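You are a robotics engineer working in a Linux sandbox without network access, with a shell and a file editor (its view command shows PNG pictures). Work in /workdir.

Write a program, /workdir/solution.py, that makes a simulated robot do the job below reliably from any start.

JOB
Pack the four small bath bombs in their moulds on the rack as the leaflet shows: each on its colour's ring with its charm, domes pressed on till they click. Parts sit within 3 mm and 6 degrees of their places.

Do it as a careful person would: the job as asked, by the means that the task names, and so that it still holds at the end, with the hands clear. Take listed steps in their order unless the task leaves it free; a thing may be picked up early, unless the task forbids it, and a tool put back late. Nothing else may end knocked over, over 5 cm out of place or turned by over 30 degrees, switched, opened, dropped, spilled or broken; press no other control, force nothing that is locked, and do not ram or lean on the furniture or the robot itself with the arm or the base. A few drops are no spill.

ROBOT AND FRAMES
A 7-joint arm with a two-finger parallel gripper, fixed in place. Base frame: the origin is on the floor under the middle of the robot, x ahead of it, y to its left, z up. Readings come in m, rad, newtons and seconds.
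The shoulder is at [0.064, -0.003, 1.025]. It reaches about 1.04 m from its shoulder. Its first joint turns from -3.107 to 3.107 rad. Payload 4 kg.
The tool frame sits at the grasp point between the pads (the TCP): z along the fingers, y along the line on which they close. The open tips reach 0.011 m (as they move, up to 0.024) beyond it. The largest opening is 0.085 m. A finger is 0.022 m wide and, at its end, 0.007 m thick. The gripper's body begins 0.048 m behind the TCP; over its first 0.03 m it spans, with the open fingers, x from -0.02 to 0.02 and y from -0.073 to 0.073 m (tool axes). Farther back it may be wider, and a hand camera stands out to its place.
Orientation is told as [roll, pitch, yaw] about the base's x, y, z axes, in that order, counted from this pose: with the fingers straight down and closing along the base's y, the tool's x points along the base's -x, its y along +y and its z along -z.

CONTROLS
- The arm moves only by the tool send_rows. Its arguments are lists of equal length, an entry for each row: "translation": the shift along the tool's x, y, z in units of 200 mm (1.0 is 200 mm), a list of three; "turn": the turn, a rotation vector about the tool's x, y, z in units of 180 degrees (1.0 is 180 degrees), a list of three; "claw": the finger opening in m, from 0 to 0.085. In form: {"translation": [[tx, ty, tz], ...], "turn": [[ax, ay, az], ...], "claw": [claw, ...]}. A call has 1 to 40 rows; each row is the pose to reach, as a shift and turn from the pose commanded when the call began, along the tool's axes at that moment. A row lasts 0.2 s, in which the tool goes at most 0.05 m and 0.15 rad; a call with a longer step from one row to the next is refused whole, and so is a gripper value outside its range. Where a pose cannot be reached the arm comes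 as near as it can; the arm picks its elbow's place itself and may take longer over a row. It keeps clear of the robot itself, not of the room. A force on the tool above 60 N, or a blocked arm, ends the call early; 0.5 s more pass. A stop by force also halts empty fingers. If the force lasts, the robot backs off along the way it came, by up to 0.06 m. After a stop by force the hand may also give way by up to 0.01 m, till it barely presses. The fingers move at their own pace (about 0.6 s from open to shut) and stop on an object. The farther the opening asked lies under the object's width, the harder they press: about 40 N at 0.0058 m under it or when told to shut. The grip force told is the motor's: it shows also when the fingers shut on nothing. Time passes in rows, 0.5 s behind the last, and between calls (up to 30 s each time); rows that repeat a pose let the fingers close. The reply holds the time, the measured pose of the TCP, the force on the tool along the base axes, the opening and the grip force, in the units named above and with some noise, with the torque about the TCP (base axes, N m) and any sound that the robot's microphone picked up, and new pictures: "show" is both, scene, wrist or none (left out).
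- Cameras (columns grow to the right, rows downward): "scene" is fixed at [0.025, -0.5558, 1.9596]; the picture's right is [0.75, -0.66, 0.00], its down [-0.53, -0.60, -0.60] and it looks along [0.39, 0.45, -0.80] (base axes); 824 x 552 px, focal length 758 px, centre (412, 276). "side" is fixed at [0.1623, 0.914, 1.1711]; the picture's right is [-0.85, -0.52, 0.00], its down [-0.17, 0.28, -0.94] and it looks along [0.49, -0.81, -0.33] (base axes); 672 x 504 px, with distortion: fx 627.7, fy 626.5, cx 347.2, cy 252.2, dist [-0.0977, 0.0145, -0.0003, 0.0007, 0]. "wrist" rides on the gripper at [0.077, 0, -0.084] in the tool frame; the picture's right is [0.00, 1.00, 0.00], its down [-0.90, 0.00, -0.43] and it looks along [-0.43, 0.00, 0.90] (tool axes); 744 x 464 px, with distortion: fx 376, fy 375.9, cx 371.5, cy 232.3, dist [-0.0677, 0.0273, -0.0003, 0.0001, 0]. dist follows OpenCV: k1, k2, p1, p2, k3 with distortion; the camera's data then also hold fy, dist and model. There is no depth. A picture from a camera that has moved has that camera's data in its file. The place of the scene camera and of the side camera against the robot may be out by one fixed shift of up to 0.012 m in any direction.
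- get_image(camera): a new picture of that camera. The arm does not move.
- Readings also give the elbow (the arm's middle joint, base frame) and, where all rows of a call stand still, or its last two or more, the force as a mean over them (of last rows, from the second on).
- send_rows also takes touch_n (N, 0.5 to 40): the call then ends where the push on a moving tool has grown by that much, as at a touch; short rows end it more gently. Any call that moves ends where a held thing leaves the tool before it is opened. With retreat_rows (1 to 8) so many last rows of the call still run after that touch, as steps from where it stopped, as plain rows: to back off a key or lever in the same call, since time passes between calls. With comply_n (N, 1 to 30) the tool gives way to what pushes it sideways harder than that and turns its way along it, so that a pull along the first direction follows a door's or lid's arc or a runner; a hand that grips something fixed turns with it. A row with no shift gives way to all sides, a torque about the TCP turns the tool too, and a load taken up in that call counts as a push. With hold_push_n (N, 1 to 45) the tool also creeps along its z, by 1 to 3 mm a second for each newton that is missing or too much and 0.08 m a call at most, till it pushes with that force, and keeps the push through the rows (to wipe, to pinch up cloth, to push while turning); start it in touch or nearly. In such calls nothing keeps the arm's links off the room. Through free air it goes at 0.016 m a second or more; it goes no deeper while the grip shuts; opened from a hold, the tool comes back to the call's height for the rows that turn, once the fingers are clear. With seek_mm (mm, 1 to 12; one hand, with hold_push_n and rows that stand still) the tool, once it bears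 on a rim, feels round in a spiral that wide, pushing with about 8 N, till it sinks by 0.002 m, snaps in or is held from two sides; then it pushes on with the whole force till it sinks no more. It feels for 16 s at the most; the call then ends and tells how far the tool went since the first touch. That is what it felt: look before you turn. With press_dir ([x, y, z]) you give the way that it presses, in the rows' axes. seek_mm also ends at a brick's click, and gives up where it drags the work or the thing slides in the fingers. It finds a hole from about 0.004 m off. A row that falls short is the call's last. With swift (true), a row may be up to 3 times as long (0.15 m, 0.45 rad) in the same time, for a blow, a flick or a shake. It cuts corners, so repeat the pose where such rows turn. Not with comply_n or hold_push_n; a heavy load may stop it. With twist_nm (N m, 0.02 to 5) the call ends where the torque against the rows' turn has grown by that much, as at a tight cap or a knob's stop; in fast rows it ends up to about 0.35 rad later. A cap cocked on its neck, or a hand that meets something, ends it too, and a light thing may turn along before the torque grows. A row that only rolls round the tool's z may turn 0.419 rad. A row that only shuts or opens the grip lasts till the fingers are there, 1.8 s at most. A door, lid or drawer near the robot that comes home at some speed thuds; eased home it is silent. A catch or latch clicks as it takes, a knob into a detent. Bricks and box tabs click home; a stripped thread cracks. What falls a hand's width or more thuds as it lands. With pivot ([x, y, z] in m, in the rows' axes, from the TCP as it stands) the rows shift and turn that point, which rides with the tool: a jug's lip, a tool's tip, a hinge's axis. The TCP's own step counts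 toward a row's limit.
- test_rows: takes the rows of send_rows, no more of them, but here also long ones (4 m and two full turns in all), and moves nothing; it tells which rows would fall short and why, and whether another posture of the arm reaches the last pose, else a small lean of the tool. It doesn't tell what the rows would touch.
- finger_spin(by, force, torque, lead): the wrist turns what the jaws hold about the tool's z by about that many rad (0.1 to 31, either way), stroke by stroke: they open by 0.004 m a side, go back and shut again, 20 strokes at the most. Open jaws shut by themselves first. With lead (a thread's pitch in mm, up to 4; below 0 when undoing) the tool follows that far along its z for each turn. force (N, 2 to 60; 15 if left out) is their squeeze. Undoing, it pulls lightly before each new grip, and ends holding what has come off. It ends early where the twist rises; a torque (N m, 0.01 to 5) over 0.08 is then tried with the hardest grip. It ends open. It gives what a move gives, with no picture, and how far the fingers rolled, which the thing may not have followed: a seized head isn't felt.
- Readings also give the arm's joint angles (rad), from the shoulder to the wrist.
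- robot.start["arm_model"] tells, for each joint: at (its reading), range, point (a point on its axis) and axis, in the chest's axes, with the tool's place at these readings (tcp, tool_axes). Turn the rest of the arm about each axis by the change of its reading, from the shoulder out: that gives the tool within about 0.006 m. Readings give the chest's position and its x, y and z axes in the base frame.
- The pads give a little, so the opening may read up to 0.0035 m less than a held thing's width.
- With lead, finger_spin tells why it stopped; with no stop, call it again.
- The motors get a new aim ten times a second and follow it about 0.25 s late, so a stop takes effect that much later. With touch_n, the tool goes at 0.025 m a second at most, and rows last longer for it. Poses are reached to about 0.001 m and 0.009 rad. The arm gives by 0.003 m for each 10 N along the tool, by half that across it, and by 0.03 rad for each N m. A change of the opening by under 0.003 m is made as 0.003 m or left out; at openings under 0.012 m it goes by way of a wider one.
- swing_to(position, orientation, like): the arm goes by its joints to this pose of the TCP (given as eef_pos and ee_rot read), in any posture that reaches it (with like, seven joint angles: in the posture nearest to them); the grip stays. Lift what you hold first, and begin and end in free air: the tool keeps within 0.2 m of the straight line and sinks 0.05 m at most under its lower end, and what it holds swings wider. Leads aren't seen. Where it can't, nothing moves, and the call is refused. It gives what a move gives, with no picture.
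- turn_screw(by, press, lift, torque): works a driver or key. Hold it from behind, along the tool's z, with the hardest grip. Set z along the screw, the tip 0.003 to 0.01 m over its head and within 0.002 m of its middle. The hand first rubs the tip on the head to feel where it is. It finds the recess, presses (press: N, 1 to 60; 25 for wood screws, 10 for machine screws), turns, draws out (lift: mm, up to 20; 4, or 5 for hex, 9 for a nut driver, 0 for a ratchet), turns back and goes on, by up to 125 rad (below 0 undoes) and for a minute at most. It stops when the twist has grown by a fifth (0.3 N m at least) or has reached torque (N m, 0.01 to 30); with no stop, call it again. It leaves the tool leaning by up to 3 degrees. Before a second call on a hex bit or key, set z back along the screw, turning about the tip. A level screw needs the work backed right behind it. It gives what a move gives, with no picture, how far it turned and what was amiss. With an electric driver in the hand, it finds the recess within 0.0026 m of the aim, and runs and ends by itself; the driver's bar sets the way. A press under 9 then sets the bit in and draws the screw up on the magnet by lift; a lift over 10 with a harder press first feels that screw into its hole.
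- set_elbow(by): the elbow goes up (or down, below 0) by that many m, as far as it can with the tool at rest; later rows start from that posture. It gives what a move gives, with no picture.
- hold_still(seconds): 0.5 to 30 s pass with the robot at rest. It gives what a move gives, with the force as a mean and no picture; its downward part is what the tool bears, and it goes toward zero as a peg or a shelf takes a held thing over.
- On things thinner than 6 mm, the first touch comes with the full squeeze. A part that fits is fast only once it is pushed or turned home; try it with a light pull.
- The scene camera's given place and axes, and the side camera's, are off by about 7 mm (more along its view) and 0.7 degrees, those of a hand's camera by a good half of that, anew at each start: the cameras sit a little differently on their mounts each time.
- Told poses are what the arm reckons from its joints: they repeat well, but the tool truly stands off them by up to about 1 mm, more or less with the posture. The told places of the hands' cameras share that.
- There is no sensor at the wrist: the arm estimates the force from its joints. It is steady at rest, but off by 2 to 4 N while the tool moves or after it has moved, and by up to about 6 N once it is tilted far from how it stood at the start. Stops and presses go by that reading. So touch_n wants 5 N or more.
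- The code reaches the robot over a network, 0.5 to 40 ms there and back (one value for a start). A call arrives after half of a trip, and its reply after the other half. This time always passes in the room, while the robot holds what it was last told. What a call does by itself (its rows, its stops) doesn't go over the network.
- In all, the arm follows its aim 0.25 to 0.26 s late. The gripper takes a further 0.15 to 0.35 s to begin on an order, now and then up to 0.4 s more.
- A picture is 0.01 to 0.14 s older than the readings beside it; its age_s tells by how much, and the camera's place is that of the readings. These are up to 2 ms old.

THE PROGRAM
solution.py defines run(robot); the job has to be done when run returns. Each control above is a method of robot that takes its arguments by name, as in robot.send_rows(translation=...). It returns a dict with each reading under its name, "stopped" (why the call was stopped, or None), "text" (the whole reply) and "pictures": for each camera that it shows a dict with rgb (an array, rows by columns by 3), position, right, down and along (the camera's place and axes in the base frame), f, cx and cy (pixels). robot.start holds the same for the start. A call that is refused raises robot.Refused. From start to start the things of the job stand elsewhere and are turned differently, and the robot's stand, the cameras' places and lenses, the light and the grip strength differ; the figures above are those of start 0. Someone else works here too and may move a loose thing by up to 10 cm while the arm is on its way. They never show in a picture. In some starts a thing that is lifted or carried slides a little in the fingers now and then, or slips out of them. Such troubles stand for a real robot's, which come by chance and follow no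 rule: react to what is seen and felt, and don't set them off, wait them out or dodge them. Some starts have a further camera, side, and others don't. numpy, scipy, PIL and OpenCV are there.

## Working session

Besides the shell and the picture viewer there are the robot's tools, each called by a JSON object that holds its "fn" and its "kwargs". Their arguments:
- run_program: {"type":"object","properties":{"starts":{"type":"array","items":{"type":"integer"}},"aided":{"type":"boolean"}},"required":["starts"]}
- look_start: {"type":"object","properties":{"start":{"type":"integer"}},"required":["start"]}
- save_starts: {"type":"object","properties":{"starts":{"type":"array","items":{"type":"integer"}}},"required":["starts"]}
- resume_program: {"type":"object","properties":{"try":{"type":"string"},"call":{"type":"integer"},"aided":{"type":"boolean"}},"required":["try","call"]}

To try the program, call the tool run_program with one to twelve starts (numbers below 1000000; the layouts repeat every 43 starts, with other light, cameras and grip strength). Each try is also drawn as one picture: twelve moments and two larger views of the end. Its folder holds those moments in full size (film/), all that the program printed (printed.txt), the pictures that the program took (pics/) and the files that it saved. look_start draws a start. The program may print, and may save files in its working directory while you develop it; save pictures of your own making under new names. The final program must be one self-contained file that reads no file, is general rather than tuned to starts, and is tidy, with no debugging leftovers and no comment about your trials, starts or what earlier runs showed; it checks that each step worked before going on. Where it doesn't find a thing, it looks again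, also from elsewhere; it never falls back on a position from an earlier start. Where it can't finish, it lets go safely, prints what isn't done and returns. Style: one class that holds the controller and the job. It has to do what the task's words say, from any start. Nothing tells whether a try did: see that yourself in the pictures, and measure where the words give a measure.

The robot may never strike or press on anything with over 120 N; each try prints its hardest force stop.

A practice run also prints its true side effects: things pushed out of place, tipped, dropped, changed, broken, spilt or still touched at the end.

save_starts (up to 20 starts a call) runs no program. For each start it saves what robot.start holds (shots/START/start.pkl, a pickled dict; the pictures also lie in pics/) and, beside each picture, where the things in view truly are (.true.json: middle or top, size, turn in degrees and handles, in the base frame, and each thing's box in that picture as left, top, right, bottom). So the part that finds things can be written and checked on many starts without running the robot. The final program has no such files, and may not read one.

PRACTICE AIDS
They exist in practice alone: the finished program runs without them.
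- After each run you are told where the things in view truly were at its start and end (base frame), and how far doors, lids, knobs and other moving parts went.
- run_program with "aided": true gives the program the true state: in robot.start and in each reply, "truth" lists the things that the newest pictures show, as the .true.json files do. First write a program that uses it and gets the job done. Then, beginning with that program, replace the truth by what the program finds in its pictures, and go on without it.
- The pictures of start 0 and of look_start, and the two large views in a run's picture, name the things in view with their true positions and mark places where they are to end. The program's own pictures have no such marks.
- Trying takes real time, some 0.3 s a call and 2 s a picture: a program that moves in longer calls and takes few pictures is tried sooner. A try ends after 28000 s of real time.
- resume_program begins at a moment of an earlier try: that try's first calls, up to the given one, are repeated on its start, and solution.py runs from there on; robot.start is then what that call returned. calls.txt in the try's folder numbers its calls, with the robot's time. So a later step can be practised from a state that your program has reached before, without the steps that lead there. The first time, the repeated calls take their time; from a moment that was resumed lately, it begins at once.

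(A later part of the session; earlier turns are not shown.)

```bash
cd /workdir && cat src/0_head.py src/1_motion.py
```

```text
"""Packs the four small bath bombs: cups, balls, charms, then domes pressed till they click.

Everything is found with the wrist camera. Lengths are in metres, in the base frame. A pose is a
record with a place p and axes R; a part's z axis points up when it sits as the leaflet shows.
"""
from types import SimpleNamespace as Record

import cv2
import numpy as np
from scipy.ndimage import map_coordinates
from scipy.spatial.transform import Rotation

MM = 0.001
DEG = np.pi / 180
UP = np.array([0.0, 0.0, 1.0])

# The robot.
FINGERS_DOWN = np.diag([-1.0, 1.0, -1.0])
SHOULDER = np.array([0.06, 0.0, 1.025])
UPPER_ARM, FOREARM, HAND = 0.4207, 0.3144, 0.3095
CAMERA_AT = np.array([0.0769, 0.0, -0.0846])
CAMERA_AXES = np.array([[0.0, -0.903, -0.43], [1.0, 0.0, 0.0], [0.0, -0.43, 0.903]])
OPEN, SQUEEZE, RELEASE, SPARES = 85 * MM, 5.5 * MM, 9 * MM, (14 * MM, 7 * MM)
TOUCH_N, PRESS_N, MOST_SLANT = 7.0, 42.0, 58 * DEG
PRESS_STEP, PRESS_DRIFT = 4 * MM, 0.6 * MM      # with each step of pressing, the arm gives way outward

# The hand as balls (x, y, z, radius) in the tool frame. A finger's y counts from its pad, its z from its tip.
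FINGER = np.array([(x, side * y, z, radius) for side in (-1, 1) for x, y, z, radius in
                   [(x, y, 0, 0) for x in (-11, -5.5, 0, 5.5, 11) for y in (0.01, 3.5, 7)]
                   + [(x, y, z, 0) for x in (-11, 11) for y in (0.01, 7) for z in (-6, -13, -22)]
                   + [(0, 10, -34, 13), (0, 17, -52, 17)]]) * MM
BULK = np.array([(0, y, -66, 26) for y in (-53, -20, 20, 53)] + [(0, 0, -100, 47), (85, 0, -97, 30)]
                + [(55, y, -160, 32) for y in (-25, 25)] + [(-45, 0, -120, 28)]
                + [(0, 0, z, 55) for z in (-150, -200, -255, -310)]) * MM

# The leaflet: each colour's charm, and its ring's place on the rack.
CHARMS = {"pink": "heart", "yellow": "flower", "green": "star", "blue": "fish"}
STAGES = ("cup", "ball", "charm", "dome")
STEPS = [(stage, colour) for stage in STAGES for colour in CHARMS]
PLACE_TOLERANCE, TURN_TOLERANCE, ATTEMPTS = 3 * MM, 5 * DEG, 10     # a dome may add a degree to the turn
RINGS = {colour: 43 * MM * np.array([x, y, 0.0]) for colour, x, y in
         (("pink", -1, 1), ("yellow", 1, 1), ("green", -1, -1), ("blue", 1, -1))}

# The things: sizes, and heights of the parts' middles over the rack's face when seated.
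RACK_HEIGHT, RACK_HALF, RING_RADIUS = 18 * MM, 86 * MM, 38.4 * MM
TRAY_FLOOR, TRAY_RIM, TRAY_HALF, TRAY_CORNER = 4 * MM, 10 * MM, np.array([66, 150.5]) * MM, 16 * MM
STRIP_TOP, STRIP_AT, STRIP_HALF = 16 * MM, -40 * MM, np.array([12, 124]) * MM
PANEL_HEIGHT, PANEL_SCALE, LEAFLET_LEAN = 60 * MM, 0.6, 30 * DEG
LEAFLET_MIDDLE, LEAFLET_HALF = np.array([-126, 90]) * MM, np.array([212, 158]) * MM
BALL_RADIUS, HOLE_RADIUS, CUP_LIP = 23 * MM, 6.25 * MM, 25.3 * MM
BALL_PROFILE = (np.array([-90, -65, -42, -25, 0, 15, 50, 70, 90]) * DEG,
                np.array([23, 24, 24.1, 23.5, 23, 24, 24.8, 24.2, 23]) * MM)
PLATE, PEG_LENGTH, PEG_RADIUS = 8 * MM, 8 * MM, 4.5 * MM
RIMS = {"cup": (24.5 * MM, 13.4 * MM), "dome": (28 * MM, -23.3 * MM)}
CUP_MOUTH = (23.45 * MM, 13.6 * MM)
HALF_HEIGHT = {"cup": 14 * MM, "ball": 23 * MM, "charm": 8 * MM, "dome": 25 * MM}
RADIUS = {"cup": 28.5 * MM, "ball": 23 * MM, "charm": 13 * MM, "dome": 29 * MM}
OUTER_CIRCLES = {"cup": ((17, -14), (28.5, -3), (28.5, 7), (25.3, 14)),
                 "ball": ((8, -23), (18, -16), (23, -7), (23, 7), (18, 17), (8, 23)),
                 "dome": ((29, -25), (29, -4), (25, 10.5), (14.5, 21), (0, 25))}
GRIP_BAND = {"cup": (-3 * MM, 7 * MM), "ball": (-6 * MM, 4 * MM), "charm": (0, PLATE), "dome": (-20 * MM, -4 * MM)}
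SEAT_HEIGHT = {"cup": 7 * MM, "ball": 24 * MM, "charm": 48 * MM, "dome": 41 * MM}
SETTLES_FROM = {"cup": 3 * MM, "ball": 3.5 * MM, "charm": 5 * MM, "dome": 4.3 * MM}
SYMMETRY = {"heart": 1, "flower": 6, "star": 5, "fish": 1}

# Putting a part down on the way: its cost against that of awkward grasps, and the turns that are tried.
DETOUR, REST_YAWS = 15.0, np.arange(0, 360, 20) * DEG

# Where to look for parts, ahead and to the left of the rack: on both sides of it, then all round.
STATIONS = ((-0.055, -0.3), (-0.08, 0.29), (-0.06, 0.0), (-0.08, 0.5), (0.1, 0.0), (-0.06, -0.5), (0.1, -0.25),
            (-0.15, -0.2), (-0.16, 0.2))

# Zones behind the rack, where other things stand: (begins ahead of it, middle to its left, half width, height).
KEEP_OUTS = ((0.095, 0.0, 1.0, 0.05), (0.07, -0.39, 0.28, 0.165), (0.25, 0.0, 1.0, 0.45))

# How far off a guess may be, in place and turn: coarse, close, shifted on its floor, slid in the hand (tool frame).
LOOSE = [10 * MM] * 3 + [0.2] * 3
NEAR = [3 * MM] * 3 + [0.1] * 3
SHIFTED = [4 * MM, 4 * MM, 0.4 * MM, 0.02, 0.02, 0.1]
IN_HAND = [0.3 * MM, 0.2 * MM, 1.5 * MM, 0.005, 0.015, 0.06]
RIM_IN_HAND = [0.02 * MM, 0.02 * MM, 1.5 * MM, 0.001, 0.005, 0.001]
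POOR_FIT = 0.9

# How far the tool's told place (base frame) and the camera's told mount (tool frame) may vary, and their noise.
OFFSET_SPREAD, READING_NOISE = np.array([0.7, 0.7, 0.2, 5, 5, 5]) * MM, 0.2 * MM

# How far off the camera's mount may truly be, in place and turn, and the seven joints' readings.
ERROR_SPREAD = [6 * MM] * 3 + [0.01] * 3 + [0.0006] * 7

# Colours under white light: hue and its tolerance in degrees, least and most saturation.
COLOURS = {
    "pink ring": (-26, 14, 0.25, 0.70), "yellow ring": (51, 12, 0.45, 1.2),
    "green ring": (141, 20, 0.42, 1.2), "blue ring": (219, 12, 0.55, 1.2),
    "pink ball": (-20, 18, 0.17, 0.52), "yellow ball": (52, 15, 0.19, 0.60),
    "green ball": (143, 25, 0.15, 0.46), "blue ball": (211, 14, 0.22, 0.56),
    "heart": (-10, 9, 0.47, 1.2), "flower": (270, 25, 0.27, 1.2),
    "star": (27, 12, 0.45, 1.2), "fish": (185, 15, 0.24, 1.2),
}


def unit(v):
    return v / (np.linalg.norm(v, axis=-1, keepdims=True) + 1e-12)


def wrap(angle, period=2 * np.pi):
    return (angle + period / 2) % period - period / 2


def ramp(value, zero, one):
    return np.clip((value - zero) / (one - zero), 0, 1)


def rot(vector):
    """Rotation matrices of rotation vectors."""
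    vector = np.asarray(vector, float)
    return Rotation.from_rotvec(vector.reshape(-1, 3)).as_matrix().reshape(vector.shape + (3,))


def rotvec(R):
    return Rotation.from_matrix(R).as_rotvec()


def lean_to(axis):
    """Rotation vectors that take the vertical to these axes by the shortest way."""
    hinge = np.cross(UP, axis + [1e-9, 0, 0])
    return unit(hinge) * np.arccos(np.clip(axis[..., 2:], -1, 1))


def tilt(R):
    return np.arccos(np.clip(R[..., 2, 2], -1, 1))


def heading(R):
    """The turn about the vertical that is left of R once its lean is taken out."""
    return np.arctan2(R[..., 1, 0] - R[..., 0, 1], R[..., 0, 0] + R[..., 1, 1])


def pose(p, R=np.eye(3)):
    return Record(p=np.array(p, float), R=R)


def motion(change):
    """The pose of a shift by change[:3] and a turn by change[3:6]."""
    return pose(change[:3], rot(change[3:6]))


def nudged(base, change):
    """A pose shifted by change[:3] and turned about its place by change[3:6]."""
    return pose(base.p + change[:3], rot(change[3:6]) @ base.R)


def leaned(base, change):
    """The same for a round thing: its turn about its own axis is left out."""
    axis = base.R[:, 2]
    return nudged(base, np.append(change[:3], change[3:6] - axis * (axis @ change[3:6])))


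def placed(base, points):
    return points @ base.R.T + base.p


def joined(base, local):
    """A pose that is given in the frame of another."""
    return pose(placed(base, local.p), base.R @ local.R)


def inverse(base):
    return pose(-base.p @ base.R, base.R.T)


def circle(radius, z=0.0, count=48):
    angle = np.linspace(0, 2 * np.pi, count, endpoint=False)
    return np.c_[radius * np.cos(angle), radius * np.sin(angle), np.full(count, z)]


def combinations(*values):
    """Every combination of the values, a row for each."""
    return np.stack(np.meshgrid(*values, indexing="ij"), -1).reshape(-1, len(values)).astype(float)


def sample(image, pixels):
    """Interpolated values of a picture at these pixels; zero outside it."""
    flat = pixels.reshape(-1, 2).astype(np.float32)
    rows = np.resize(flat, (len(flat) // 1000 + 1, min(len(flat), 1000), 2))
    values = cv2.remap(image, rows, None, cv2.INTER_LINEAR).reshape((-1,) + image.shape[2:])
    return values[:len(flat)].reshape(pixels.shape[:-1] + image.shape[2:])


def corner_gap(side, end):
    """Signed distance to a prism, from the signed distances to its side and to its end."""
    return np.hypot(np.maximum(side, 0), np.maximum(end, 0)) + np.minimum(np.maximum(side, end), 0)


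def solve(residual, x, spread, steps=3):
    """Robust least squares. Residuals come in units of their noise; x is drawn to 0 with this spread."""
    for _ in range(steps):
        r = residual(x)
        slope = np.stack([(residual(x + d) - r) / 1e-5 for d in np.eye(len(x)) * 1e-5])
        weighted = slope / (1 + r * r)
        x = x - np.linalg.solve(weighted @ slope.T + np.diag(spread ** -2.0), weighted @ r + x / spread ** 2)
    return x


class BathBombPacker:
    """The controller and the job."""

    def __init__(self, robot):
        self.robot = robot
        self.errors = np.zeros(13)          # how the wrist camera sits off its mount, and the joints off their readings
        self.white = np.full(3, 190.0)      # what white looks like to it
        self.table = SHOULDER[2] - 0.28     # only aims the first look; measured on the rack
        self.rack = self.tray = self.leaflet = None
        self.parts, self.keep_outs, self.snags, self.models = [], [], [], {}
        self.offset_equations = np.c_[np.diag(READING_NOISE / OFFSET_SPREAD), np.zeros(6)]
        self.held, self.clicks, self.packed = None, 0, {}
        self.absorb(robot.start)
        self.claw = min(self.width, OPEN)

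    # ------------------------------------------------------------------ the arm

    def absorb(self, reply):
        """Take in a reply's readings. The tool's place is kept in step with the camera's."""
        R = Rotation.from_euler("xyz", reply["ee_rot"]).as_matrix() @ FINGERS_DOWN
        self.picture = (reply.get("pictures") or {}).get("wrist")
        if self.picture is not None:
            apart = self.picture["position"] - (reply["eef_pos"] + R @ CAMERA_AT)
            self.offset_equations = np.vstack([self.offset_equations, np.c_[np.eye(3), R, apart]])
        offset = np.linalg.lstsq(self.offset_equations[:, :6], self.offset_equations[:, 6], rcond=None)[0][:3]
        self.twists = self.joint_twists(reply["joint angles"], np.array(reply["chest position"]))
        self.tool = joined(motion(self.errors[6:] @ self.twists), pose(reply["eef_pos"] + offset, R))
        self.width, self.grip, self.force = reply["width"], reply["grasp_force"], np.array(reply["ft_force"])
        self.stopped = reply.get("stopped")
        heard = [line for line in reply.get("text", "").splitlines() if line.startswith("heard")]
        self.clicks += any("snap" in line or "click" in line for line in heard)

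    def joint_twists(self, angles, chest):
        """For each joint, the motion in the base frame that turning it on would give the hand, per radian."""
        model, link, twists = self.robot.start["arm_model"], pose(chest), []
        for point, axis, at, angle in zip(np.array(model["point"]), np.array(model["axis"]), model["at"], angles):
            twists.append(np.append(np.cross(placed(link, point), link.R @ axis), link.R @ axis))
            turn = rot(axis * (angle - at))
            link = joined(link, pose(point - turn @ point, turn))
        return np.array(twists)

    def command(self, control, **arguments):
        """Make a call and take in its reply. False if it was refused or stopped."""
        self.came_from = self.tool.p
        try:
            self.absorb(control(**arguments))
        except self.robot.Refused as refusal:
            self.stopped, self.picture = f"refused: {refusal}", None
        return not self.stopped

    @staticmethod
    def tip(width):
        """How far the fingertips reach beyond the TCP at this opening."""
        return np.sqrt(0.0575 ** 2 - (width / 2 - 0.0055) ** 2) - 0.033

    @staticmethod
    def posture(p, R):
        """The elbow-up joint angles for tool poses, and how far the wrist is from the shoulder."""
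        x, y, z = np.moveaxis(p - HAND * R[..., 2] - SHOULDER, -1, 0)
        reach, q1 = np.sqrt(x * x + y * y + z * z), np.arctan2(y, x)
        q4 = np.arccos(np.clip((reach ** 2 - UPPER_ARM ** 2 - FOREARM ** 2) / (2 * UPPER_ARM * FOREARM), -1, 1))
        q2 = np.arctan2(np.hypot(x, y), z) - np.arctan2(FOREARM * np.sin(q4), UPPER_ARM + FOREARM * np.cos(q4))
        out = np.stack([np.cos(q1), np.sin(q1), 0 * q1], -1)
        across = np.cross(UP, out)
        forearm = out * np.sin(q2 + q4)[..., None] + UP * np.cos(q2 + q4)[..., None]
        in_tool = (forearm[..., None] * R).sum(-2)
        q5 = -np.arctan2((across * R[..., 2]).sum(-1), (np.cross(across, forearm) * R[..., 2]).sum(-1))
        q6, q7 = np.arccos(np.clip(in_tool[..., 2], -1, 1)), np.arctan2(in_tool[..., 1], in_tool[..., 0])
        return np.stack([q1, q2, 0 * q1, q4, q5, q6, q7], -1), reach

    def slack(self, p, R):
        """How far tool poses are from the arm's limits: 0 at a limit, 1 and more where it moves freely."""
        q, reach = self.posture(p, R)
        return np.min([(0.732 - reach) / 0.035, (reach - 0.265) / 0.05, (1.9 - abs(q[..., 4])) / 0.6,
                       (2.06 - q[..., 5]) / 0.2, (q[..., 5] - 0.25) / 0.4, (3.05 - abs(q[..., 6])) / 0.4], 0)

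    def wrist_travel(self, p, R, start=None):
        """How far the last joint has to turn to reach tool poses."""
        start = self.posture(self.tool.p, self.tool.R)[0][6] if start is None else start
        return abs(self.posture(p, R)[0][..., 6] - start)

    @staticmethod
    def line(start, goal, step, long_way=False):
        """Places and axes of the rows of a straight move; the turn about the vertical may go the long way round."""
        first, last = start.R @ FINGERS_DOWN, goal.R @ FINGERS_DOWN
        lean, relean = lean_to(first[:, 2]), lean_to(last[:, 2]) - lean_to(first[:, 2])
        turn = wrap(heading(last) - heading(first))
        turn -= long_way * np.copysign(2 * np.pi, turn)
        count = int(max(np.linalg.norm(goal.p - start.p) / step, (abs(turn) + np.linalg.norm(relean)) / 0.135)) + 1
        share = np.arange(1, count + 1)[:, None] / count
        return (start.p + (goal.p - start.p) * share,
                rot(lean + relean * share) @ rot(UP * (heading(first) + turn * share)) @ FINGERS_DOWN)

    def follow(self, places, turns, **options):
        """Send rows through these poses. False if the arm was stopped."""
        places, turns = np.concatenate([places, places[-1:]]), np.concatenate([turns, turns[-1:]])
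        for k in range(0, len(places), 40):
            p, R = places[k:k + 40], turns[k:k + 40]
            if k and not self.is_at(pose(places[k - 1], turns[k - 1])):
                break
            if not self.command(self.robot.send_rows, translation=((p - self.tool.p) @ self.tool.R / 0.2).tolist(),
                                turn=(rotvec(self.tool.R.T @ R) / np.pi).tolist(), claw=[float(self.claw)] * len(p),
                                **options):
                return False
        return True

    def is_at(self, goal):
        return np.linalg.norm(self.tool.p - goal.p) < 5 * MM and np.linalg.norm(rotvec(self.tool.R.T @ goal.R)) < 0.04

    def move(self, goal, step=0.02, **options):
        return self.follow(*self.line(self.tool, goal, step), **options)

    def rise(self, height):
        return self.move(pose(self.tool.p + UP * height, self.tool.R))

    def set_claw(self, opening):
        self.claw = np.clip(opening, 0, OPEN)
        self.follow(np.tile(self.tool.p, (2, 1)), np.tile(self.tool.R, (2, 1, 1)))

    def route(self, goal, opening):
        """The rows of the lowest way to a pose that keeps clear of things and within the arm's limits."""
        start, obstacles, best = self.tool, self.obstacles(), None
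        ways = combinations([0, 0.02, 0.045, 0.08, 0.12, 0.18, 0.26], [0, 0.06, 0.13], [0, 1]).tolist()
        for lift, back, long_way in sorted(ways, key=lambda way: way[0] + way[1]):
            z = min(start.p[2], goal.p[2]) + lift
            corners = [pose([end.p[0] - shift, end.p[1], max(end.p[2], z)], end.R)
                       for end, shift in ((start, 0), (start, back), (goal, back), (goal, 0))]
            legs = [self.line(a, b, 0.035, long_way and k == 2)
                    for k, (a, b) in enumerate(zip([start] + corners, corners + [goal]))]
            places, turns = (np.concatenate(rows) for rows in zip(*legs))
            if abs(np.diff(self.posture(places, turns)[0][:, 6])).max() > 2:
                continue
            level = slice(len(legs[0][0]) - 1, -len(legs[4][0]))
            gap = min(self.hand_gap(places[level], turns[level], opening, obstacles, 0.01).min(),
                      self.hand_gap(places[level], turns[level], opening, self.keep_outs).min() + 0.012)
            if self.held is not None:
                load = places[level, None] + self.held.points @ np.swapaxes(turns[level], 1, 2)
                gap = min(gap, self.gap(load, obstacles).min())
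            fault = max(0.01 - gap, 0) / 0.01 + 3 * max(0.35 - self.slack(places, turns).min(), 0)
            if best is None or fault < best[0] - 0.05:
                best = fault, places, turns
            if fault < 0.05:
                break
        return best[1:] if best else self.line(start, goal, 0.035)

    def travel(self, goal, opening=OPEN):
        """Go to a pose in free air, with empty fingers at this opening. False if the arm did not get there."""
        if self.held is None:
            if self.hand_gap(self.tool.p[None], self.tool.R[None], opening, self.obstacles())[0] < 5 * MM:
                self.rise(0.03)
            self.claw = min(opening, OPEN)
        for _ in range(2):
            if not self.follow(*self.route(goal, max(self.claw, self.width))):
                return False
            if self.is_at(goal):
                return True
            self.go_home()
        return False

    def go_home(self):
        """Rise clear of everything and take up the elbow-up posture over the table."""
        home = pose([0.5, 0.0, SHOULDER[2] + 0.075], rot(UP * -25 * DEG) @ rot([0, 15 * DEG, 0]) @ FINGERS_DOWN)
        self.rise(np.clip(home.p[2] - self.tool.p[2], 0, 0.08))
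        self.move(pose([min(self.tool.p[0], home.p[0]), self.tool.p[1], home.p[2]], self.tool.R), 0.035)
        self.command(self.robot.swing_to, position=home.p.tolist(), like=self.posture(home.p, home.R)[0].tolist(),
                     orientation=Rotation.from_matrix(home.R @ FINGERS_DOWN).as_euler("xyz").tolist())

    # ------------------------------------------------------------------ keeping clear

    def block(self, at, half, height, corner=0.0, rounded=0.0):
        """An obstacle that stands on the table: a box, its upright edges or all its edges rounded."""
        return Record(p=np.append(at.p[:2], self.table), R=at.R, corner=corner, rounded=rounded,
                      half=np.append(np.subtract(half, corner + rounded) * np.ones(2), height - rounded))

    def obstacles(self, without=None):
        found = [Record(p=UP * (self.table - 1), R=np.eye(3), half=np.array([5.0, 5.0, 1.0]), corner=0.0, rounded=0.0)]
        if self.rack:
            found.append(self.block(self.rack, RACK_HALF, RACK_HEIGHT))
        if self.tray:
            found.append(self.block(self.tray, TRAY_HALF, TRAY_FLOOR))
            found.append(self.block(joined(self.tray, pose([STRIP_AT, 0, 0])), STRIP_HALF, STRIP_TOP))
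            for side in circle(1.0, count=4).round():
                wall = joined(self.tray, pose(side * np.append(TRAY_HALF - 2.5 * MM, 0)))
                found.append(self.block(wall, np.where(side[:2], 3 * MM, TRAY_HALF), TRAY_RIM + 0.5 * MM))
        if self.leaflet:
            found.append(Record(p=placed(self.leaflet, np.append(LEAFLET_MIDDLE, -0.15)), R=self.leaflet.R,
                                half=np.append(LEAFLET_HALF, 0.15), corner=0.0, rounded=3 * MM))
        for part in self.parts:
            if part is not without and (self.held is None or part is not self.held.part):
                kind, upright = self.kind(part.name), tilt(part.R) < 0.2
                radius = RADIUS[kind]
                top = part.p[2] - self.table + (HALF_HEIGHT[kind] if upright else radius)
                rounded = {"ball": 0.7 * radius, "dome": radius}.get(kind, 0.0) * upright
                if kind == "cup" and upright:
                    found.append(self.block(pose(part.p), CUP_LIP, top, CUP_LIP))
                    top -= HALF_HEIGHT[kind] - GRIP_BAND[kind][1]
                found.append(self.block(pose(part.p), radius, top, radius - rounded, rounded))
        return found

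    @staticmethod
    def gap(points, obstacles, radii=0.0):
        """Signed distances of points, or of balls round them, from the nearest obstacle."""
        least = np.full(points.shape[:-1], 1.0)
        for thing in obstacles:
            beyond = abs((points - thing.p) @ thing.R) - thing.half
            side = corner_gap(beyond[..., 0], beyond[..., 1]) - thing.corner
            least = np.minimum(least, corner_gap(side, beyond[..., 2]) - thing.rounded)
        return least - radii

    def hand_gap(self, places, turns, opening, obstacles, allowance=0.0):
        """How clear the hand is of the obstacles at each pose; the arm's bulk is let off by the allowance."""
        opening = np.broadcast_to(opening, len(places))[:, None]
        fingers = np.stack(np.broadcast_arrays(
            FINGER[:, 0], FINGER[:, 1] + np.sign(FINGER[:, 1]) * opening / 2, FINGER[:, 2] + self.tip(opening)), -1)
        points = np.concatenate([fingers, np.broadcast_to(BULK[:, :3], (len(places), len(BULK), 3))], 1)
        return self.gap(places[:, None] + points @ np.swapaxes(turns, 1, 2), obstacles,
                        np.append(FINGER[:, 3], BULK[:, 3] - allowance / 2)).min(1)
```

```bash
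cd /workdir && cat src/2_vision.py
```

```text
    # ------------------------------------------------------------------ pictures

    def develop(self, picture):
        """Turn a wrist picture into a shot: the image, its camera, and where the fingers hide it."""
        u, _, vt = np.linalg.svd(np.array([picture["right"], picture["down"], picture["along"]]).T)
        shot = Record(raw=picture["rgb"], told=pose(picture["position"], u @ vt), twists=self.twists, maps={},
                      focal=np.array([picture["f"], picture.get("fy", picture["f"])]),
                      centre=np.array([picture["cx"], picture["cy"]]),
                      lens=np.array(picture.get("dist", np.zeros(5)), float))
        shot.eye = self.true_eye(shot, self.errors)
        along = shot.eye.R[:, 2]
        shot.middle = shot.eye.p + along * (self.table - shot.eye.p[2]) / min(along[2], -0.3)
        shot.free = np.zeros(shot.raw.shape[:2], np.float32)
        shot.free[4:-4, 4:-4] = 1
        half, tip = self.width / 2, self.tip(self.width)
        for side in (-1, 1):
            pad = combinations([-0.012, 0.012], [half - 0.001, half + 0.009], [tip + 0.001, tip - 0.05])
            link = combinations([-0.02, 0.02], [half + 0.004, half + 0.02], [tip - 0.03, tip - 0.07])
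            knuckle = combinations([-0.02, 0.02], [0.08], [-0.04, -0.06])
            for corners in (pad, np.vstack([link, knuckle])):
                pixels = self.project(shot, placed(self.tool, corners * [1, side, 1]))
                cv2.fillConvexPoly(shot.free, cv2.convexHull(pixels.round().astype(np.int32)), 0)
        return shot

    @staticmethod
    def true_eye(shot, errors):
        """The camera's pose, corrected for these errors of its mount and of the joints."""
        return joined(motion(errors[6:] @ shot.twists), joined(shot.told, motion(errors[:6])))

    @staticmethod
    def project(shot, points, eye=None):
        eye = eye or shot.eye
        local = (points - eye.p) @ eye.R
        flat = np.clip(local[..., :2] / np.maximum(local[..., 2:], 1e-3), -2, 2)
        r2 = (flat * flat).sum(-1, keepdims=True)
        return shot.centre + shot.focal * flat * (1 + r2 * (shot.lens[0] + r2 * shot.lens[1]))

    @staticmethod
    def rays(shot, pixels):
        flat = bent = (pixels - shot.centre) / shot.focal
        for _ in range(5):
            r2 = (flat * flat).sum(-1, keepdims=True)
            flat = bent / (1 + r2 * (shot.lens[0] + r2 * shot.lens[1]))
        return unit(np.concatenate([flat, np.ones_like(r2)], -1)) @ shot.eye.R.T

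    def feature(self, shot, name):
        """A map of the picture: a colour's likelihood, a ring's chroma, paleness, brightness or bright lines."""
        if name in shot.maps:
            return shot.maps[name]
        if name == "rgb":
            result = cv2.GaussianBlur(shot.raw / self.white.astype(np.float32), (0, 0), 0.9)
        elif name == "hsv":
            result = cv2.cvtColor(self.feature(shot, "rgb"), cv2.COLOR_RGB2HSV)
        elif name == "contrast":
            result = np.log(self.feature(shot, "rgb") + 0.1)
        elif name == "dark":
            result = -self.feature(shot, "contrast").mean(2)
        elif name == "pale":
            result = self.feature(shot, "contrast").min(2)
        elif name == "lines":
            tops = cv2.morphologyEx(self.feature(shot, "pale"), cv2.MORPH_TOPHAT, np.ones((7, 7)))
            result = cv2.GaussianBlur(ramp(tops, 0.03, 0.15), (0, 0), 1.0)
        elif name == "broad lines":
            result = cv2.GaussianBlur(cv2.dilate(self.feature(shot, "lines"), np.ones((5, 5))), (0, 0), 1.5)
        elif name in RINGS:
            rgb = self.feature(shot, "rgb")
            pure = cv2.cvtColor(np.float32([[[COLOURS[name + " ring"][0] % 360, 1, 1]]]), cv2.COLOR_HSV2RGB)[0, 0]
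            result = rgb @ unit(pure - pure.mean()) / (cv2.blur(rgb.max(2), (25, 25)) + 0.05)
        else:
            result = self.likeness(self.feature(shot, "hsv"), *COLOURS[name])
        shot.maps[name] = result.astype(np.float32)
        return shot.maps[name]

    @staticmethod
    def likeness(hsv, hue, tolerance, least, most):
        h, s, v = cv2.split(hsv)
        return (ramp(abs(wrap(h - hue, 360)), tolerance + 3, tolerance - 3) * ramp(v, 0.04, 0.1)
                * ramp(s, least - 0.07, least + 0.07) * ramp(s, most + 0.07, most - 0.07))

    def vote(self, shot, name, spots, points):
        """For a template of points put at each spot: the feature's mean there, and the share in view."""
        pixels = self.project(shot, spots[:, None] + points)
        free = sample(shot.free, pixels)
        return (sample(self.feature(shot, name), pixels) * free).sum(1) / (free.sum(1) + 1e-6), free.mean(1)

    def trace(self, shot, reach, loop, name, mark, shown=True):
        """Look across a closed curve, within reach pixels, for a feature's ridge, outward fall or any edge."""
        pixels = self.project(shot, loop)
        along = np.roll(pixels, -1, 0) - np.roll(pixels, 1, 0)
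        normal = unit(along[:, ::-1] * [1, -1])
        zoom = max(0.17 / np.linalg.norm(loop[0] - shot.eye.p), 1.0)
        normal *= zoom * np.sign((normal * (pixels - pixels.mean(0))).sum())
        offsets = np.arange(-reach - 3, reach + 3.1, 0.5)
        across = pixels[:, None] + offsets[:, None] * normal[:, None]
        profile = sample(self.feature(shot, name), across)
        if mark == "ridge":
            answer = 2.5 * (profile[:, 6:-6] - np.maximum(profile[:, :-12], profile[:, 12:]))
        elif mark == "fall":
            answer = profile[:, 3:-9] - profile[:, 9:-3]
        else:
            answer = np.linalg.norm(profile[:, 3:-9] - profile[:, 9:-3], axis=2)
        offsets = offsets[6:-6]
        best = offsets[(answer * (1 - 0.5 * (offsets / reach) ** 2)).argmax(1)]
        answer = answer * (abs(offsets - best[:, None]) <= 2.5)
        strength = answer.max(1)
        weight = np.maximum(answer - strength[:, None] / 2, 1e-9)
        shift = weight @ offsets / weight.sum(1)
        free = shown & (sample(shot.free, across).min(1) > 0.5)
        return Record(pixels=pixels + shift[:, None] * normal, normal=normal / zoom ** 2, free=free,
                      strength=strength, found=free & (strength > 0.07))

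    def fit_curves(self, shots, curves, spread, reaches, start=0.0, eye=lambda shot, x: shot.eye):
        """Fit a model's curves to the shots; curves(x, shot) lists (loop, feature, mark).

        Gives the change x of the model, and the share of the curves in view that the pictures bear out.
        """
        def misses(x):
            loops = [(shot, curve[0]) for shot in shots for curve in curves(x, shot)]
            return np.concatenate([((self.project(shot, loop, eye(shot, x)) - t.pixels) * t.normal).sum(1)[t.found]
                                   for (shot, loop), t in zip(loops, traces)])

        x = np.zeros(len(spread)) + start
        for reach in reaches:
            traces = [self.trace(Record(**{**vars(shot), "eye": eye(shot, x)}), reach, *curve)
                      for shot in shots for curve in curves(x, shot)]
            x = solve(lambda y: misses(y) / max(0.7, reach / 4), x, np.asarray(spread))
        free = np.concatenate([t.free for t in traces])
        return x, (abs(misses(x)) < 1.0).sum() / max(free.sum(), 0.4 * len(free))

    # ------------------------------------------------------------------ rack, tray and leaflet

    def spot_rack(self, shot, heights):
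        """Search a picture for the four rings lying level at one of these heights."""
        step, best = 4 * MM, Record(score=0.45, pose=None)
        for z in heights:
            span = np.arange(-0.3, 0.3, step)
            spots = combinations(shot.middle[0] + span, shot.middle[1] + span, [z])
            maps = {}
            for colour in RINGS:
                ring = self.vote(shot, colour + " ring", spots, circle(34 * MM, count=12))[0]
                beyond = self.vote(shot, colour + " ring", spots, circle(43 * MM, count=12))[0]
                maps[colour] = (ring - beyond).reshape(len(span), -1).astype(np.float32)
            for yaw in np.arange(0, 360, 3) * DEG:
                R, total = rot(UP * yaw), 0
                for colour, votes in maps.items():
                    dx, dy, _ = R @ RINGS[colour] / step
                    total = total + cv2.warpAffine(votes, np.array([[1, 0, -dy], [0, 1, -dx]]), votes.shape) / 4
                if total.max() > best.score:
                    best = Record(score=total.max(), pose=pose(spots[total.argmax()], R))
        return best.pose

    @staticmethod
    def ring_curves(rack, scale=1.0):
        return [(placed(rack, (circle(RING_RADIUS) + at) * scale), colour, "fall") for colour, at in RINGS.items()]

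    def fit_rack(self, shot, guess, height_spread=1e-6):
        x, support = self.fit_curves([shot], lambda x, _: self.ring_curves(nudged(guess, x)),
                                     [0.02, 0.02, height_spread, 1e-6, 1e-6, 0.2], (8, 4, 3))
        return nudged(guess, x), support

    def fit_errors(self, shots, rack, height_spread):
        """Find the errors of the camera's mount and of the joints from several pictures of the rings."""
        x, support = self.fit_curves(shots, lambda x, _: self.ring_curves(nudged(rack, x)),
                                     [0.02, 0.02, height_spread, 1e-5, 1e-5, 0.2] + ERROR_SPREAD, (16, 12, 8, 4, 3),
                                     np.append(np.zeros(6), self.errors), lambda shot, x: self.true_eye(shot, x[6:]))
        self.errors = x[6:]
        for shot in shots:
            shot.eye = self.true_eye(shot, self.errors)
        return nudged(rack, x), support

    def balance_white(self, shots, rack):
        """Take white from the bare spots of the rack's face, if possible from those that are not overexposed."""
        across, values = np.array([-78, -4, 4, 78]) * MM, []
        for shot in shots:
            pixels = self.project(shot, placed(rack, combinations(across, across, [0])))
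            values += list(sample(shot.raw, pixels)[sample(shot.free, pixels) > 0.5])
            shot.maps.clear()
        clear = [value for value in values if value.max() < 250]
        self.white = np.median(clear if len(clear) > 4 else values + [self.white], 0)

    @staticmethod
    def tray_outline(margin=0.0):
        edge = circle(1.0, count=160)[:, :2] * TRAY_HALF
        edge = edge / abs(edge / TRAY_HALF).max(1, keepdims=True)
        core = np.clip(edge, TRAY_CORNER - TRAY_HALF, TRAY_HALF - TRAY_CORNER)
        return np.c_[core + unit(edge - core) * (TRAY_CORNER + margin), np.zeros(len(edge))]

    def fit_tray(self, shot, guess):
        x, support = self.fit_curves(
            [shot], lambda x, _: [(placed(nudged(guess, x), self.tray_outline()), "pale", "fall")],
            [0.01, 0.01, 1e-5, 1e-5, 1e-5, 0.1], (10, 5, 3))
        return nudged(guess, x) if support > 0.4 else None

    def spot_tray(self, shot):
        """Search a picture for the white tray that holds the balls and charms."""
        spots = self.floor_spots(shot.middle, 0.2, 8 * MM, [self.table + TRAY_RIM])
        inner, outer = self.tray_outline(-7 * MM)[::5], self.tray_outline(7 * MM)[::5]
        best = Record(score=0.5, pose=None)
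        for yaw in np.arange(-30, 31, 3) * DEG:
            R = rot(UP * yaw)
            inside, share = self.vote(shot, "pale", spots, inner @ R.T)
            score = (inside - self.vote(shot, "pale", spots, outer @ R.T)[0]) * np.minimum(share / 0.8, 1)
            if score.max() > best.score:
                best = Record(score=score.max(), pose=pose(spots[score.argmax()], R))
        return best.pose and self.fit_tray(shot, best.pose)

    def spot_leaflet(self, shot):
        """Search a picture for the leaflet's panel of four rings; its z axis points out of the face."""
        R = rot(UP * -90 * DEG) @ rot([90 * DEG - LEAFLET_LEAN, 0, 0])
        spots = self.floor_spots(shot.middle, 0.35, 4 * MM, [self.table + PANEL_HEIGHT])
        score = 0
        for colour, at in RINGS.items():
            points = (circle(34 * MM, count=10) + at) * PANEL_SCALE @ R.T
            score = score + np.prod(self.vote(shot, colour + " ring", spots, points), 0) ** 0.5
        sight = spots - shot.eye.p
        score[self.on_rack(spots + sight * (self.rack.p[2] - spots[:, 2:]) / sight[:, 2:], 0.0)] = 0
        for _ in range(5):
            guess = pose(spots[score.argmax()], R)
            x, support = self.fit_curves([shot], lambda x, _: self.ring_curves(nudged(guess, x), PANEL_SCALE),
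                                         [0.02, 0.02, 1e-5, 1e-5, 1e-5, 0.2], (6, 4, 3))
            if support > 0.6:
                return nudged(guess, x)
            score[np.linalg.norm(spots - guess.p, axis=1) < 15 * MM] = 0
        return None

    def behind_leaflet(self, shot, spots):
        if self.leaflet is None:
            return np.zeros(len(spots), bool)
        eye, local = (shot.eye.p - self.leaflet.p) @ self.leaflet.R, (spots - self.leaflet.p) @ self.leaflet.R
        on_face = eye + (local - eye) * eye[2] / (eye[2] - local[:, 2:])
        return (local[:, 2] < 0) & (abs(on_face[:, :2] - LEAFLET_MIDDLE) < LEAFLET_HALF).all(1)

    @staticmethod
    def floor_spots(middle, radius, step, heights):
        span = np.arange(-radius, radius, step)
        spots = combinations(span, span, heights)
        return spots[np.hypot(spots[:, 0], spots[:, 1]) < radius] + middle * [1, 1, 0]
```

```bash
cd /workdir && cat src/3_parts.py
```

```text
    # ------------------------------------------------------------------ the parts in pictures

    @staticmethod
    def kind(name):
        return "charm" if name in SYMMETRY else name.split()[-1]

    def spot_parts(self, name, shots, middle, radius):
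        """Places within radius of middle where the shots show a part of this name, the likeliest first."""
        kind = self.kind(name)
        if kind in RIMS:
            feature, step, least, heights = "lines", 2.5 * MM, 0.3, HALF_HEIGHT[kind] + np.array([0, 4, 11, 18]) * MM
            inner = circle(*RIMS[kind], 20)
            outer = inner[::2] * [0.8, 0.8, 1]
        elif kind == "ball":
            feature, step, least, heights = name, 5 * MM, 0.55, np.array([25, 42, 65]) * MM
            inner, outer = np.vstack([circle(8 * MM, 0, 6), circle(18 * MM, 0, 10)]), circle(36 * MM, 0, 12)
        else:
            feature, step, least, heights = name, 4 * MM, 0.4, np.array([8, 20, 35, 50, 66]) * MM
            inner, outer = circle(4 * MM, 3 * MM, 8), circle(22 * MM, 0, 10)
        spots = self.floor_spots(middle, radius, step, self.table + heights)
        spots = np.vstack([middle, spots[self.is_plausible(name, spots)]])
        total, views = 0, 0
        for shot in shots:
            inside, share = self.vote(shot, feature, spots, inner)
            seen = (share > 0.7) & ~self.behind_leaflet(shot, spots)
            total, views = total + seen * (inside - 0.6 * self.vote(shot, feature, spots, outer)[0]), views + seen
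        score = total / np.maximum(views, 1) * (1 - 0.25 / np.maximum(views, 1)) - 0.5 * (spots[:, 2] - self.table)
        places = []
        while score.max() > least and len(places) < 6:
            places.append(spots[score.argmax()])
            score[np.linalg.norm((spots - places[-1])[:, :2], axis=1) < 45 * MM] = 0
        return places

    def spot_fallen(self, kind, shots, middle):
        """A cup or dome near middle at any height and lean, as it may lie after a fall; None if the shots show none."""
        spots = self.floor_spots(middle, 0.08, 3 * MM, self.table + HALF_HEIGHT[kind] + np.arange(0, 72, 4) * MM)
        turns = rot(lean_to(self.directions(240)[:48]))
        scores = np.array([sum(np.sqrt(np.prod(self.vote(shot, "broad lines", spots, circle(*RIMS[kind], 16) @ R.T), 0))
                               for shot in shots) for R in turns])
        score, fits = scores.max(0) * self.is_plausible(kind, spots), []
        for _ in range(16):
            k = score.argmax()
            fits.append(self.fit_rim(kind, shots, pose(spots[k], turns[scores[:, k].argmax()]), LOOSE))
            score[np.linalg.norm(spots - spots[k], axis=1) < 12 * MM] = 0
        fits = [fit for fit in fits
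                if fit and fit.support > 0.7 and fit.agreement > 0.5 and self.is_plausible(kind, fit.p)]
        return max(fits, key=lambda fit: fit.agreement + fit.sure, default=None)

    def fit_part(self, name, shots, guess, spread, search=False):
        """The part's pose near a guess, or None if the shots don't show it there.

        spread says how far off the guess may be, in place and turn; with search, any turn is tried.
        """
        kind = self.kind(name)
        if kind in RIMS:
            return self.fit_rim(kind, shots, guess, spread)
        if kind == "ball":
            return self.fit_ball(name, shots, guess, spread)
        return self.fit_charm(name, shots, guess, spread, search)

    def fit_rim(self, kind, shots, guess, spread):
        """Cups and domes show as the bright line of their rim, a cup also by its darker inside.

        In a single shot the one can pass for the other, so it takes two shots to be sure.
        """
        def fit(views, start, reaches):
            x, share = self.fit_curves(views, lambda x, _: [
                (placed(leaned(start, x), loop), *mark) for loop, *mark in curves], spread, reaches)
            return leaned(start, x), share

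        curves = [(circle(*RIMS[kind], 72), "pale", "ridge")]
        if kind == "cup":
            curves.append((circle(*CUP_MOUTH, 72), "dark", "fall"))
        rim, agreement = fit(shots, guess, (7, 4, 3, 2))
        supports = sorted(fit([shot], rim, (2, 2))[1] for shot in shots
                          if sample(shot.free, self.project(shot, placed(rim, curves[0][0]))).mean() > 0.3)[-2:]
        if not supports or np.mean(supports) < 0.5:
            return None
        return Record(**vars(rim), support=np.mean(supports), agreement=agreement,
                      sure=len(supports) >= len(shots[:2]) and supports[0] > 0.55)

    @staticmethod
    def ball_outline(shot, ball):
        towards = shot.eye.p - ball.p
        sine = BALL_RADIUS / np.linalg.norm(towards)
        out = circle(np.sqrt(1 - sine ** 2), sine) @ rot(lean_to(unit(towards))).T
        return ball.p + out * np.interp(np.arcsin(out @ ball.R[:, 2]), *BALL_PROFILE)[:, None]

    def spot_hole(self, shots, centre):
        """The direction of a ball's hole, which shows as a dark disc in the shots, or None."""
        turns = rot(lean_to(self.directions(3000)))
        axes, total, views = turns[:, :, 2], 0, 0
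        for shot in shots:
            inner, outer = (self.project(shot, centre + circle(radius, BALL_RADIUS, 16) @ np.swapaxes(turns, 1, 2))
                            for radius in (HOLE_RADIUS - 1.2 * MM, HOLE_RADIUS + 1.2 * MM))
            dark = self.feature(shot, "dark")
            facing = (unit(shot.eye.p - centre - BALL_RADIUS * axes) * axes).sum(1)
            seen = (facing > 0.4) & (sample(shot.free, outer).min(1) > 0.5)
            total = total + seen * np.clip(sample(dark, inner) - sample(dark, outer), -0.1, 0.15).mean(1)
            views = views + seen
        score = total / np.maximum(views, 1)
        return axes[score.argmax()] if score.max() > 0.1 else None

    def fit_ball(self, name, shots, guess, spread):
        """A ball's place comes from its outline, its axis from its hole; a hole not seen is taken to face away."""
        def curves(x, shot):
            moved = leaned(ball, x)
            hole = placed(moved, circle(HOLE_RADIUS, BALL_RADIUS, 32))
            in_sight = axis is not None and unit(shot.eye.p - hole[0]) @ ball.R[:, 2] > 0.35
            outline = self.ball_outline(shot, moved)
            return [(outline, "contrast", "edge", outline[:, 2] > floor), (hole, "dark", "fall", in_sight)]

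        def patch(x, shot):
            return [(self.ball_outline(shot, pose(guess.p + x, guess.R)), name, "fall")]

        x, _ = self.fit_curves(shots, patch, spread[:3], (12, 6, 4))
        centre = guess.p + x
        floor = centre[2] - 2 * MM if self.on_rack(centre) else -1.0
        axis = self.spot_hole(shots, centre)
        away = -unit(sum(unit(shot.eye.p - centre) for shot in shots))
        ball = pose(guess.p, guess.R @ rot(lean_to((away if axis is None else axis) @ guess.R)))
        x, support = self.fit_curves(shots, curves, list(spread[:3]) + [0.1] * 3, (4, 3, 2), np.append(x, [0, 0, 0]))
        ball = leaned(ball, x)
        fill = np.array([self.vote(shot, name, ball.p[None], 0.75 * (self.ball_outline(shot, ball) - ball.p))
                         for shot in shots])
        if support < 0.45 or fill.prod(1).sum() < 0.6 * fill[:, 1].sum():
            return None
        return Record(**vars(ball), support=support, sure=axis is not None or len(shots) > 2)

    @staticmethod
    def directions(count):
        """Unit vectors spread evenly over the sphere."""
        z = 1 - 2 * np.arange(count) / (count - 1)
        angle = np.arange(count) * np.pi * (3 - np.sqrt(5))
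        return np.c_[np.sqrt(1 - z * z) * np.cos(angle), np.sqrt(1 - z * z) * np.sin(angle), z]

    @staticmethod
    def charm_outline(name):
        t = np.linspace(0, 2 * np.pi, 72, endpoint=False)
        if name == "heart":
            y = 13 * np.cos(t) - 5 * np.cos(2 * t) - 2 * np.cos(3 * t) - np.cos(4 * t)
            return np.c_[12.4 * np.sin(t) ** 3, 0.775 * y + 1] * MM
        if name == "flower":
            off = wrap(t, np.pi / 3)
            radius = 8.5 * np.cos(off) + np.sqrt(4.3 ** 2 - (8.5 * np.sin(off)) ** 2)
            return np.c_[np.cos(t), np.sin(t)] * radius[:, None] * MM
        if name == "star":
            return circle(1.0, count=10)[:, 1::-1] * np.tile([13.2, 7.7], 5)[:, None] * MM
        side = np.array([(9.8, 4.3), (5, 7.6), (-0.8, 7.6), (-5.2, 5), (-8.3, 2.5), (-13, 7)])
        return np.vstack([(12.3, 0), side, (-11.7, 0), side[::-1] * [1, -1]]) * MM

    def charm_model(self, name):
        """A charm is a plate on a peg: the plate's two edges, a map of the distance to it, and its outer points."""
        if name not in self.models:
            plate = np.zeros((501, 501), np.uint8)
            cv2.fillPoly(plate, [(self.charm_outline(name) * 1e4 + 250).round().astype(np.int32)], 255)
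            plate = (cv2.GaussianBlur(plate, (0, 0), 5) > 120).astype(np.uint8)
            inside, outside = (cv2.distanceTransform(m, cv2.DIST_L2, cv2.DIST_MASK_PRECISE) for m in (plate, 1 - plate))
            outline = (cv2.findContours(plate, cv2.RETR_EXTERNAL, cv2.CHAIN_APPROX_NONE)[0][0][::10, 0] - 250) * 1e-4
            edges = [np.c_[outline, np.full(len(outline), z)] for z in (0.3 * MM, PLATE - 0.3 * MM)]
            hull = cv2.convexHull(outline.astype(np.float32), returnPoints=False).ravel()
            self.models[name] = Record(edges=edges, gaps=(outside - inside).astype(float) * 1e-4, corners=np.vstack(
                [edges[0][hull], edges[1][hull], circle(PEG_RADIUS - 0.5 * MM, -PEG_LENGTH, 12)]))
        return self.models[name]

    def charm_gaps(self, name, charm, points):
        """Signed distances of points from a charm's plate and from its peg."""
        local = (points - charm.p) @ charm.R
        cells = np.moveaxis(local[..., 1::-1], -1, 0) * 1e4 + 250
        side = map_coordinates(self.charm_model(name).gaps, cells, order=1, mode="nearest")
        plate = corner_gap(side + 0.5 * MM, abs(local[..., 2] - PLATE / 2) - PLATE / 2 + 0.5 * MM) - 0.5 * MM
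        side = np.hypot(local[..., 0], local[..., 1]) - PEG_RADIUS
        return np.stack([plate, corner_gap(side + MM, abs(local[..., 2]) - PEG_LENGTH + MM) - MM])

    def silhouette(self, shot, name, near):
        """Rays through the outline of the charm-coloured patch at a place, and which of them are its own edge."""
        centre = self.project(shot, near)
        size = 13 * MM * shot.focal[0] / np.linalg.norm(shot.eye.p - near)
        likeness = self.feature(shot, name)
        core = (cv2.circle(np.zeros_like(likeness), centre.astype(int), int(size), 1, -1) * likeness) > 0.25
        if name == "heart" and core.any():
            # The red table is only a few degrees of hue away, and the light shifts both.
            hsv = self.feature(shot, "hsv")
            limit = np.median(wrap(hsv[core, 0], 360)) + 3.5
            likeness = self.likeness(hsv, limit - 9, *COLOURS[name][1:])
        mask = (cv2.GaussianBlur(likeness, (0, 0), 1) * shot.free > 0.5).astype(np.uint8)
        mask = cv2.morphologyEx(mask, cv2.MORPH_OPEN, cv2.getStructuringElement(cv2.MORPH_ELLIPSE, (3, 3)))
        patches = [c for c in cv2.findContours(mask, cv2.RETR_EXTERNAL, cv2.CHAIN_APPROX_NONE)[0]
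                   if 0.4 < cv2.contourArea(c) / size ** 2 < 7 and cv2.pointPolygonTest(c, centre, True) > -size
                   and cv2.arcLength(c, True) < 1.4 * cv2.arcLength(cv2.convexHull(c), True)]
        if not patches:
            return None
        pixels = max(patches, key=cv2.contourArea)[:, 0].astype(float)
        pixels = (np.roll(pixels, 1, 0) + pixels + np.roll(pixels, -1, 0))[::len(pixels) // 70 + 1] / 3
        own = sample(cv2.erode(shot.free, np.ones((5, 5))), pixels) > 0.99
        return Record(shot=shot, pixels=pixels, own=own, rays=self.rays(shot, pixels[own]))

    def charm_guesses(self, name, views, near):
        """The poses whose outer points best fill the planes that touch the silhouettes."""
        normals, offsets = [0.1 * UP], [0.1 * near[2]]
        for view in views:
            for out in circle(1.0, count=14)[:, :2]:
                k = (view.pixels @ out).argmax()
                if view.own[k]:
                    a, b = self.rays(view.shot, view.pixels[k] + np.array([[out[1], -out[0]], [-out[1], out[0]]]))
                    normals.append(unit(np.cross(b, a)))
                    offsets.append(normals[-1] @ view.shot.eye.p)
        normals = np.array(normals)
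        spins = rot(np.arange(0, 360 / SYMMETRY[name], 12)[:, None] * DEG * UP)
        turns = (rot(lean_to(self.directions(200)))[:, None] @ spins).reshape(-1, 3, 3)
        corners = self.charm_model(name).corners.T.astype(np.float32)
        wanted = offsets - ((normals @ turns).astype(np.float32) @ corners).max(2)
        places = wanted @ np.linalg.pinv(normals).T
        misfit = abs(places @ normals.T - wanted).sum(1)
        guesses = []
        for _ in range(12):
            k = misfit.argmin()
            guesses.append(pose(places[k], turns[k]))
            misfit[(turns * turns[k]).sum((1, 2)) > 1 + 2 * np.cos(30 * DEG)] = np.inf
        return guesses

    def match_charm(self, name, views, guess, spread):
        """Move a charm till the silhouettes' rays graze it; a peg that points down may be hidden in a hole."""
        def misses(x):
            return self.charm_gaps(name, nudged(guess, x), nearest)[piece, every] - x[6]

        rays = np.vstack([view.rays for view in views])
        eyes = np.vstack([np.broadcast_to(view.shot.eye.p, view.rays.shape) for view in views])
        every, x, spread = np.arange(len(rays)), np.zeros(7), np.append(spread, 0.1 * MM)
        for noise in np.array([1.5, 1.5, 1, 0.7, 0.5, 0.4, 0.4, 0.4]) * MM:
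            charm = nudged(guess, x)
            depths = ((charm.p - eyes) * rays).sum(1)[:, None] + np.arange(-16, 16.1, 0.8) * MM
            points = eyes[:, None] + depths[..., None] * rays[:, None]
            gaps = self.charm_gaps(name, charm, points)
            plate, peg = gaps.min(2)
            piece = ((peg < plate) & ((abs(peg) < abs(plate)) | (tilt(charm.R) > 30 * DEG))).astype(int)
            nearest = points[every, gaps[piece, every].argmin(1)]
            x = solve(lambda y: misses(y) / noise, x, spread, 1)
        off = abs(misses(x)) / (0.4 * MM)
        return Record(**vars(nudged(guess, x)), misfit=np.log1p(off ** 2).mean(), support=(off < 2).mean())

    def sharpen_charm(self, name, views, charm, spread):
        """Fit the plate's edges that face the camera to the edges in the pictures."""
        def in_sight(shot, edge):
            points = placed(charm, edge)
            way = points[:, None] + unit(shot.eye.p - points)[:, None] * np.arange(2, 20, 1.5)[:, None] * MM
            return self.charm_gaps(name, charm, way).min((0, 2)) > -0.1 * MM

        edges = {id(view.shot.raw): [(edge, in_sight(view.shot, edge)) for edge in self.charm_model(name).edges]
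                 for view in views}
        x, _ = self.fit_curves(
            [view.shot for view in views],
            lambda x, shot: [(placed(nudged(charm, x), edge), "contrast", "edge", shown)
                             for edge, shown in edges[id(shot.raw)]], spread, (2.5, 2, 1.5, 1.5))
        return Record(**{**vars(charm), **vars(nudged(charm, x))})

    def best_match(self, name, views, guess, spread, search):
        """The charm's pose that fits these silhouettes best, with its lead over any pose that lies otherwise."""
        starts = [guess] + (self.charm_guesses(name, views, guess.p) if search else [])
        fits = [self.match_charm(name, views, start, spread) for start in starts]
        if search:
            best = min(fits, key=lambda fit: fit.misfit)
            over = rot([np.pi, 0, 0] if name == "fish" else [0, np.pi, 0])
            fits.append(self.match_charm(name, views, pose(placed(best, PLATE * UP), best.R @ over), spread))
            for fit in fits:
                sunk = self.table - placed(fit, self.charm_model(name).corners)[:, 2].min()
                fit.misfit += max(sunk - 1.5 * MM, 0) / (10 * MM) + self.peg_doubt(name, fit, views)
        best = min(fits, key=lambda fit: fit.misfit)
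        best.views = views
        best.lead = min((fit.misfit - best.misfit for fit in fits
                         if self.turn_between(name, fit.R, best.R) > 25 * DEG), default=1.0)
        return best

    def fit_charm(self, name, shots, guess, spread, search):
        """Glare or a like colour behind it can spoil a silhouette, so a poor fit is tried without each in turn."""
        views = [self.silhouette(shot, name, guess.p) for shot in shots]
        views = [view for view in views if view and view.own.sum() > 20]
        if not views:
            return None
        spread = [0.01] * 3 + [0.5] * 3 if search else spread
        best = self.best_match(name, views, guess, spread, search)
        while best.misfit > POOR_FIT and len(best.views) > 2:
            fewer = min((self.best_match(name, [view for view in best.views if view is not odd], guess, spread, search)
                         for odd in best.views), key=lambda fit: fit.misfit)
            if fewer.misfit > 0.7 * best.misfit:
                break
            best = fewer
        best.sure = (len(best.views) >= len(shots[:2]) and best.lead > 0.15 + 0.1 * (len(views) - len(best.views))
                     and best.misfit < POOR_FIT + 0.1 * len(shots[2:]))
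        return self.sharpen_charm(name, best.views, best, spread) if best.support > 0.5 else None

    def peg_doubt(self, name, charm, views):
        """A peg that points up must have the charm's colour, and its edge has to show against the plate."""
        if tilt(charm.R) < 110 * DEG:
            return 0.0
        end = placed(charm, circle(PEG_RADIUS - 0.3 * MM, -PEG_LENGTH, 24))
        core = placed(charm, circle(PEG_RADIUS - 1.5 * MM, -PEG_LENGTH, 12))
        colour = np.mean([sample(self.feature(v.shot, name), self.project(v.shot, core)).mean() for v in views])
        facing = max(views, key=lambda v: unit(charm.p - v.shot.eye.p) @ charm.R[:, 2]).shot
        edge = np.median(self.trace(facing, 1.5, end, "contrast", "edge").strength)
        return 0.5 * (1 - colour) + 0.4 * ramp(edge, 0.12, 0.05) - 0.1

    @staticmethod
    def turn_between(name, first, second, lean_weight=1.0):
        """The least turn that takes a part from one set of axes to the other, as far as one can tell them apart."""
        relative = first.T @ second
        if name not in SYMMETRY:
            return tilt(relative)
        return np.hypot(lean_weight * tilt(relative), wrap(heading(relative), 2 * np.pi / SYMMETRY[name]))
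```

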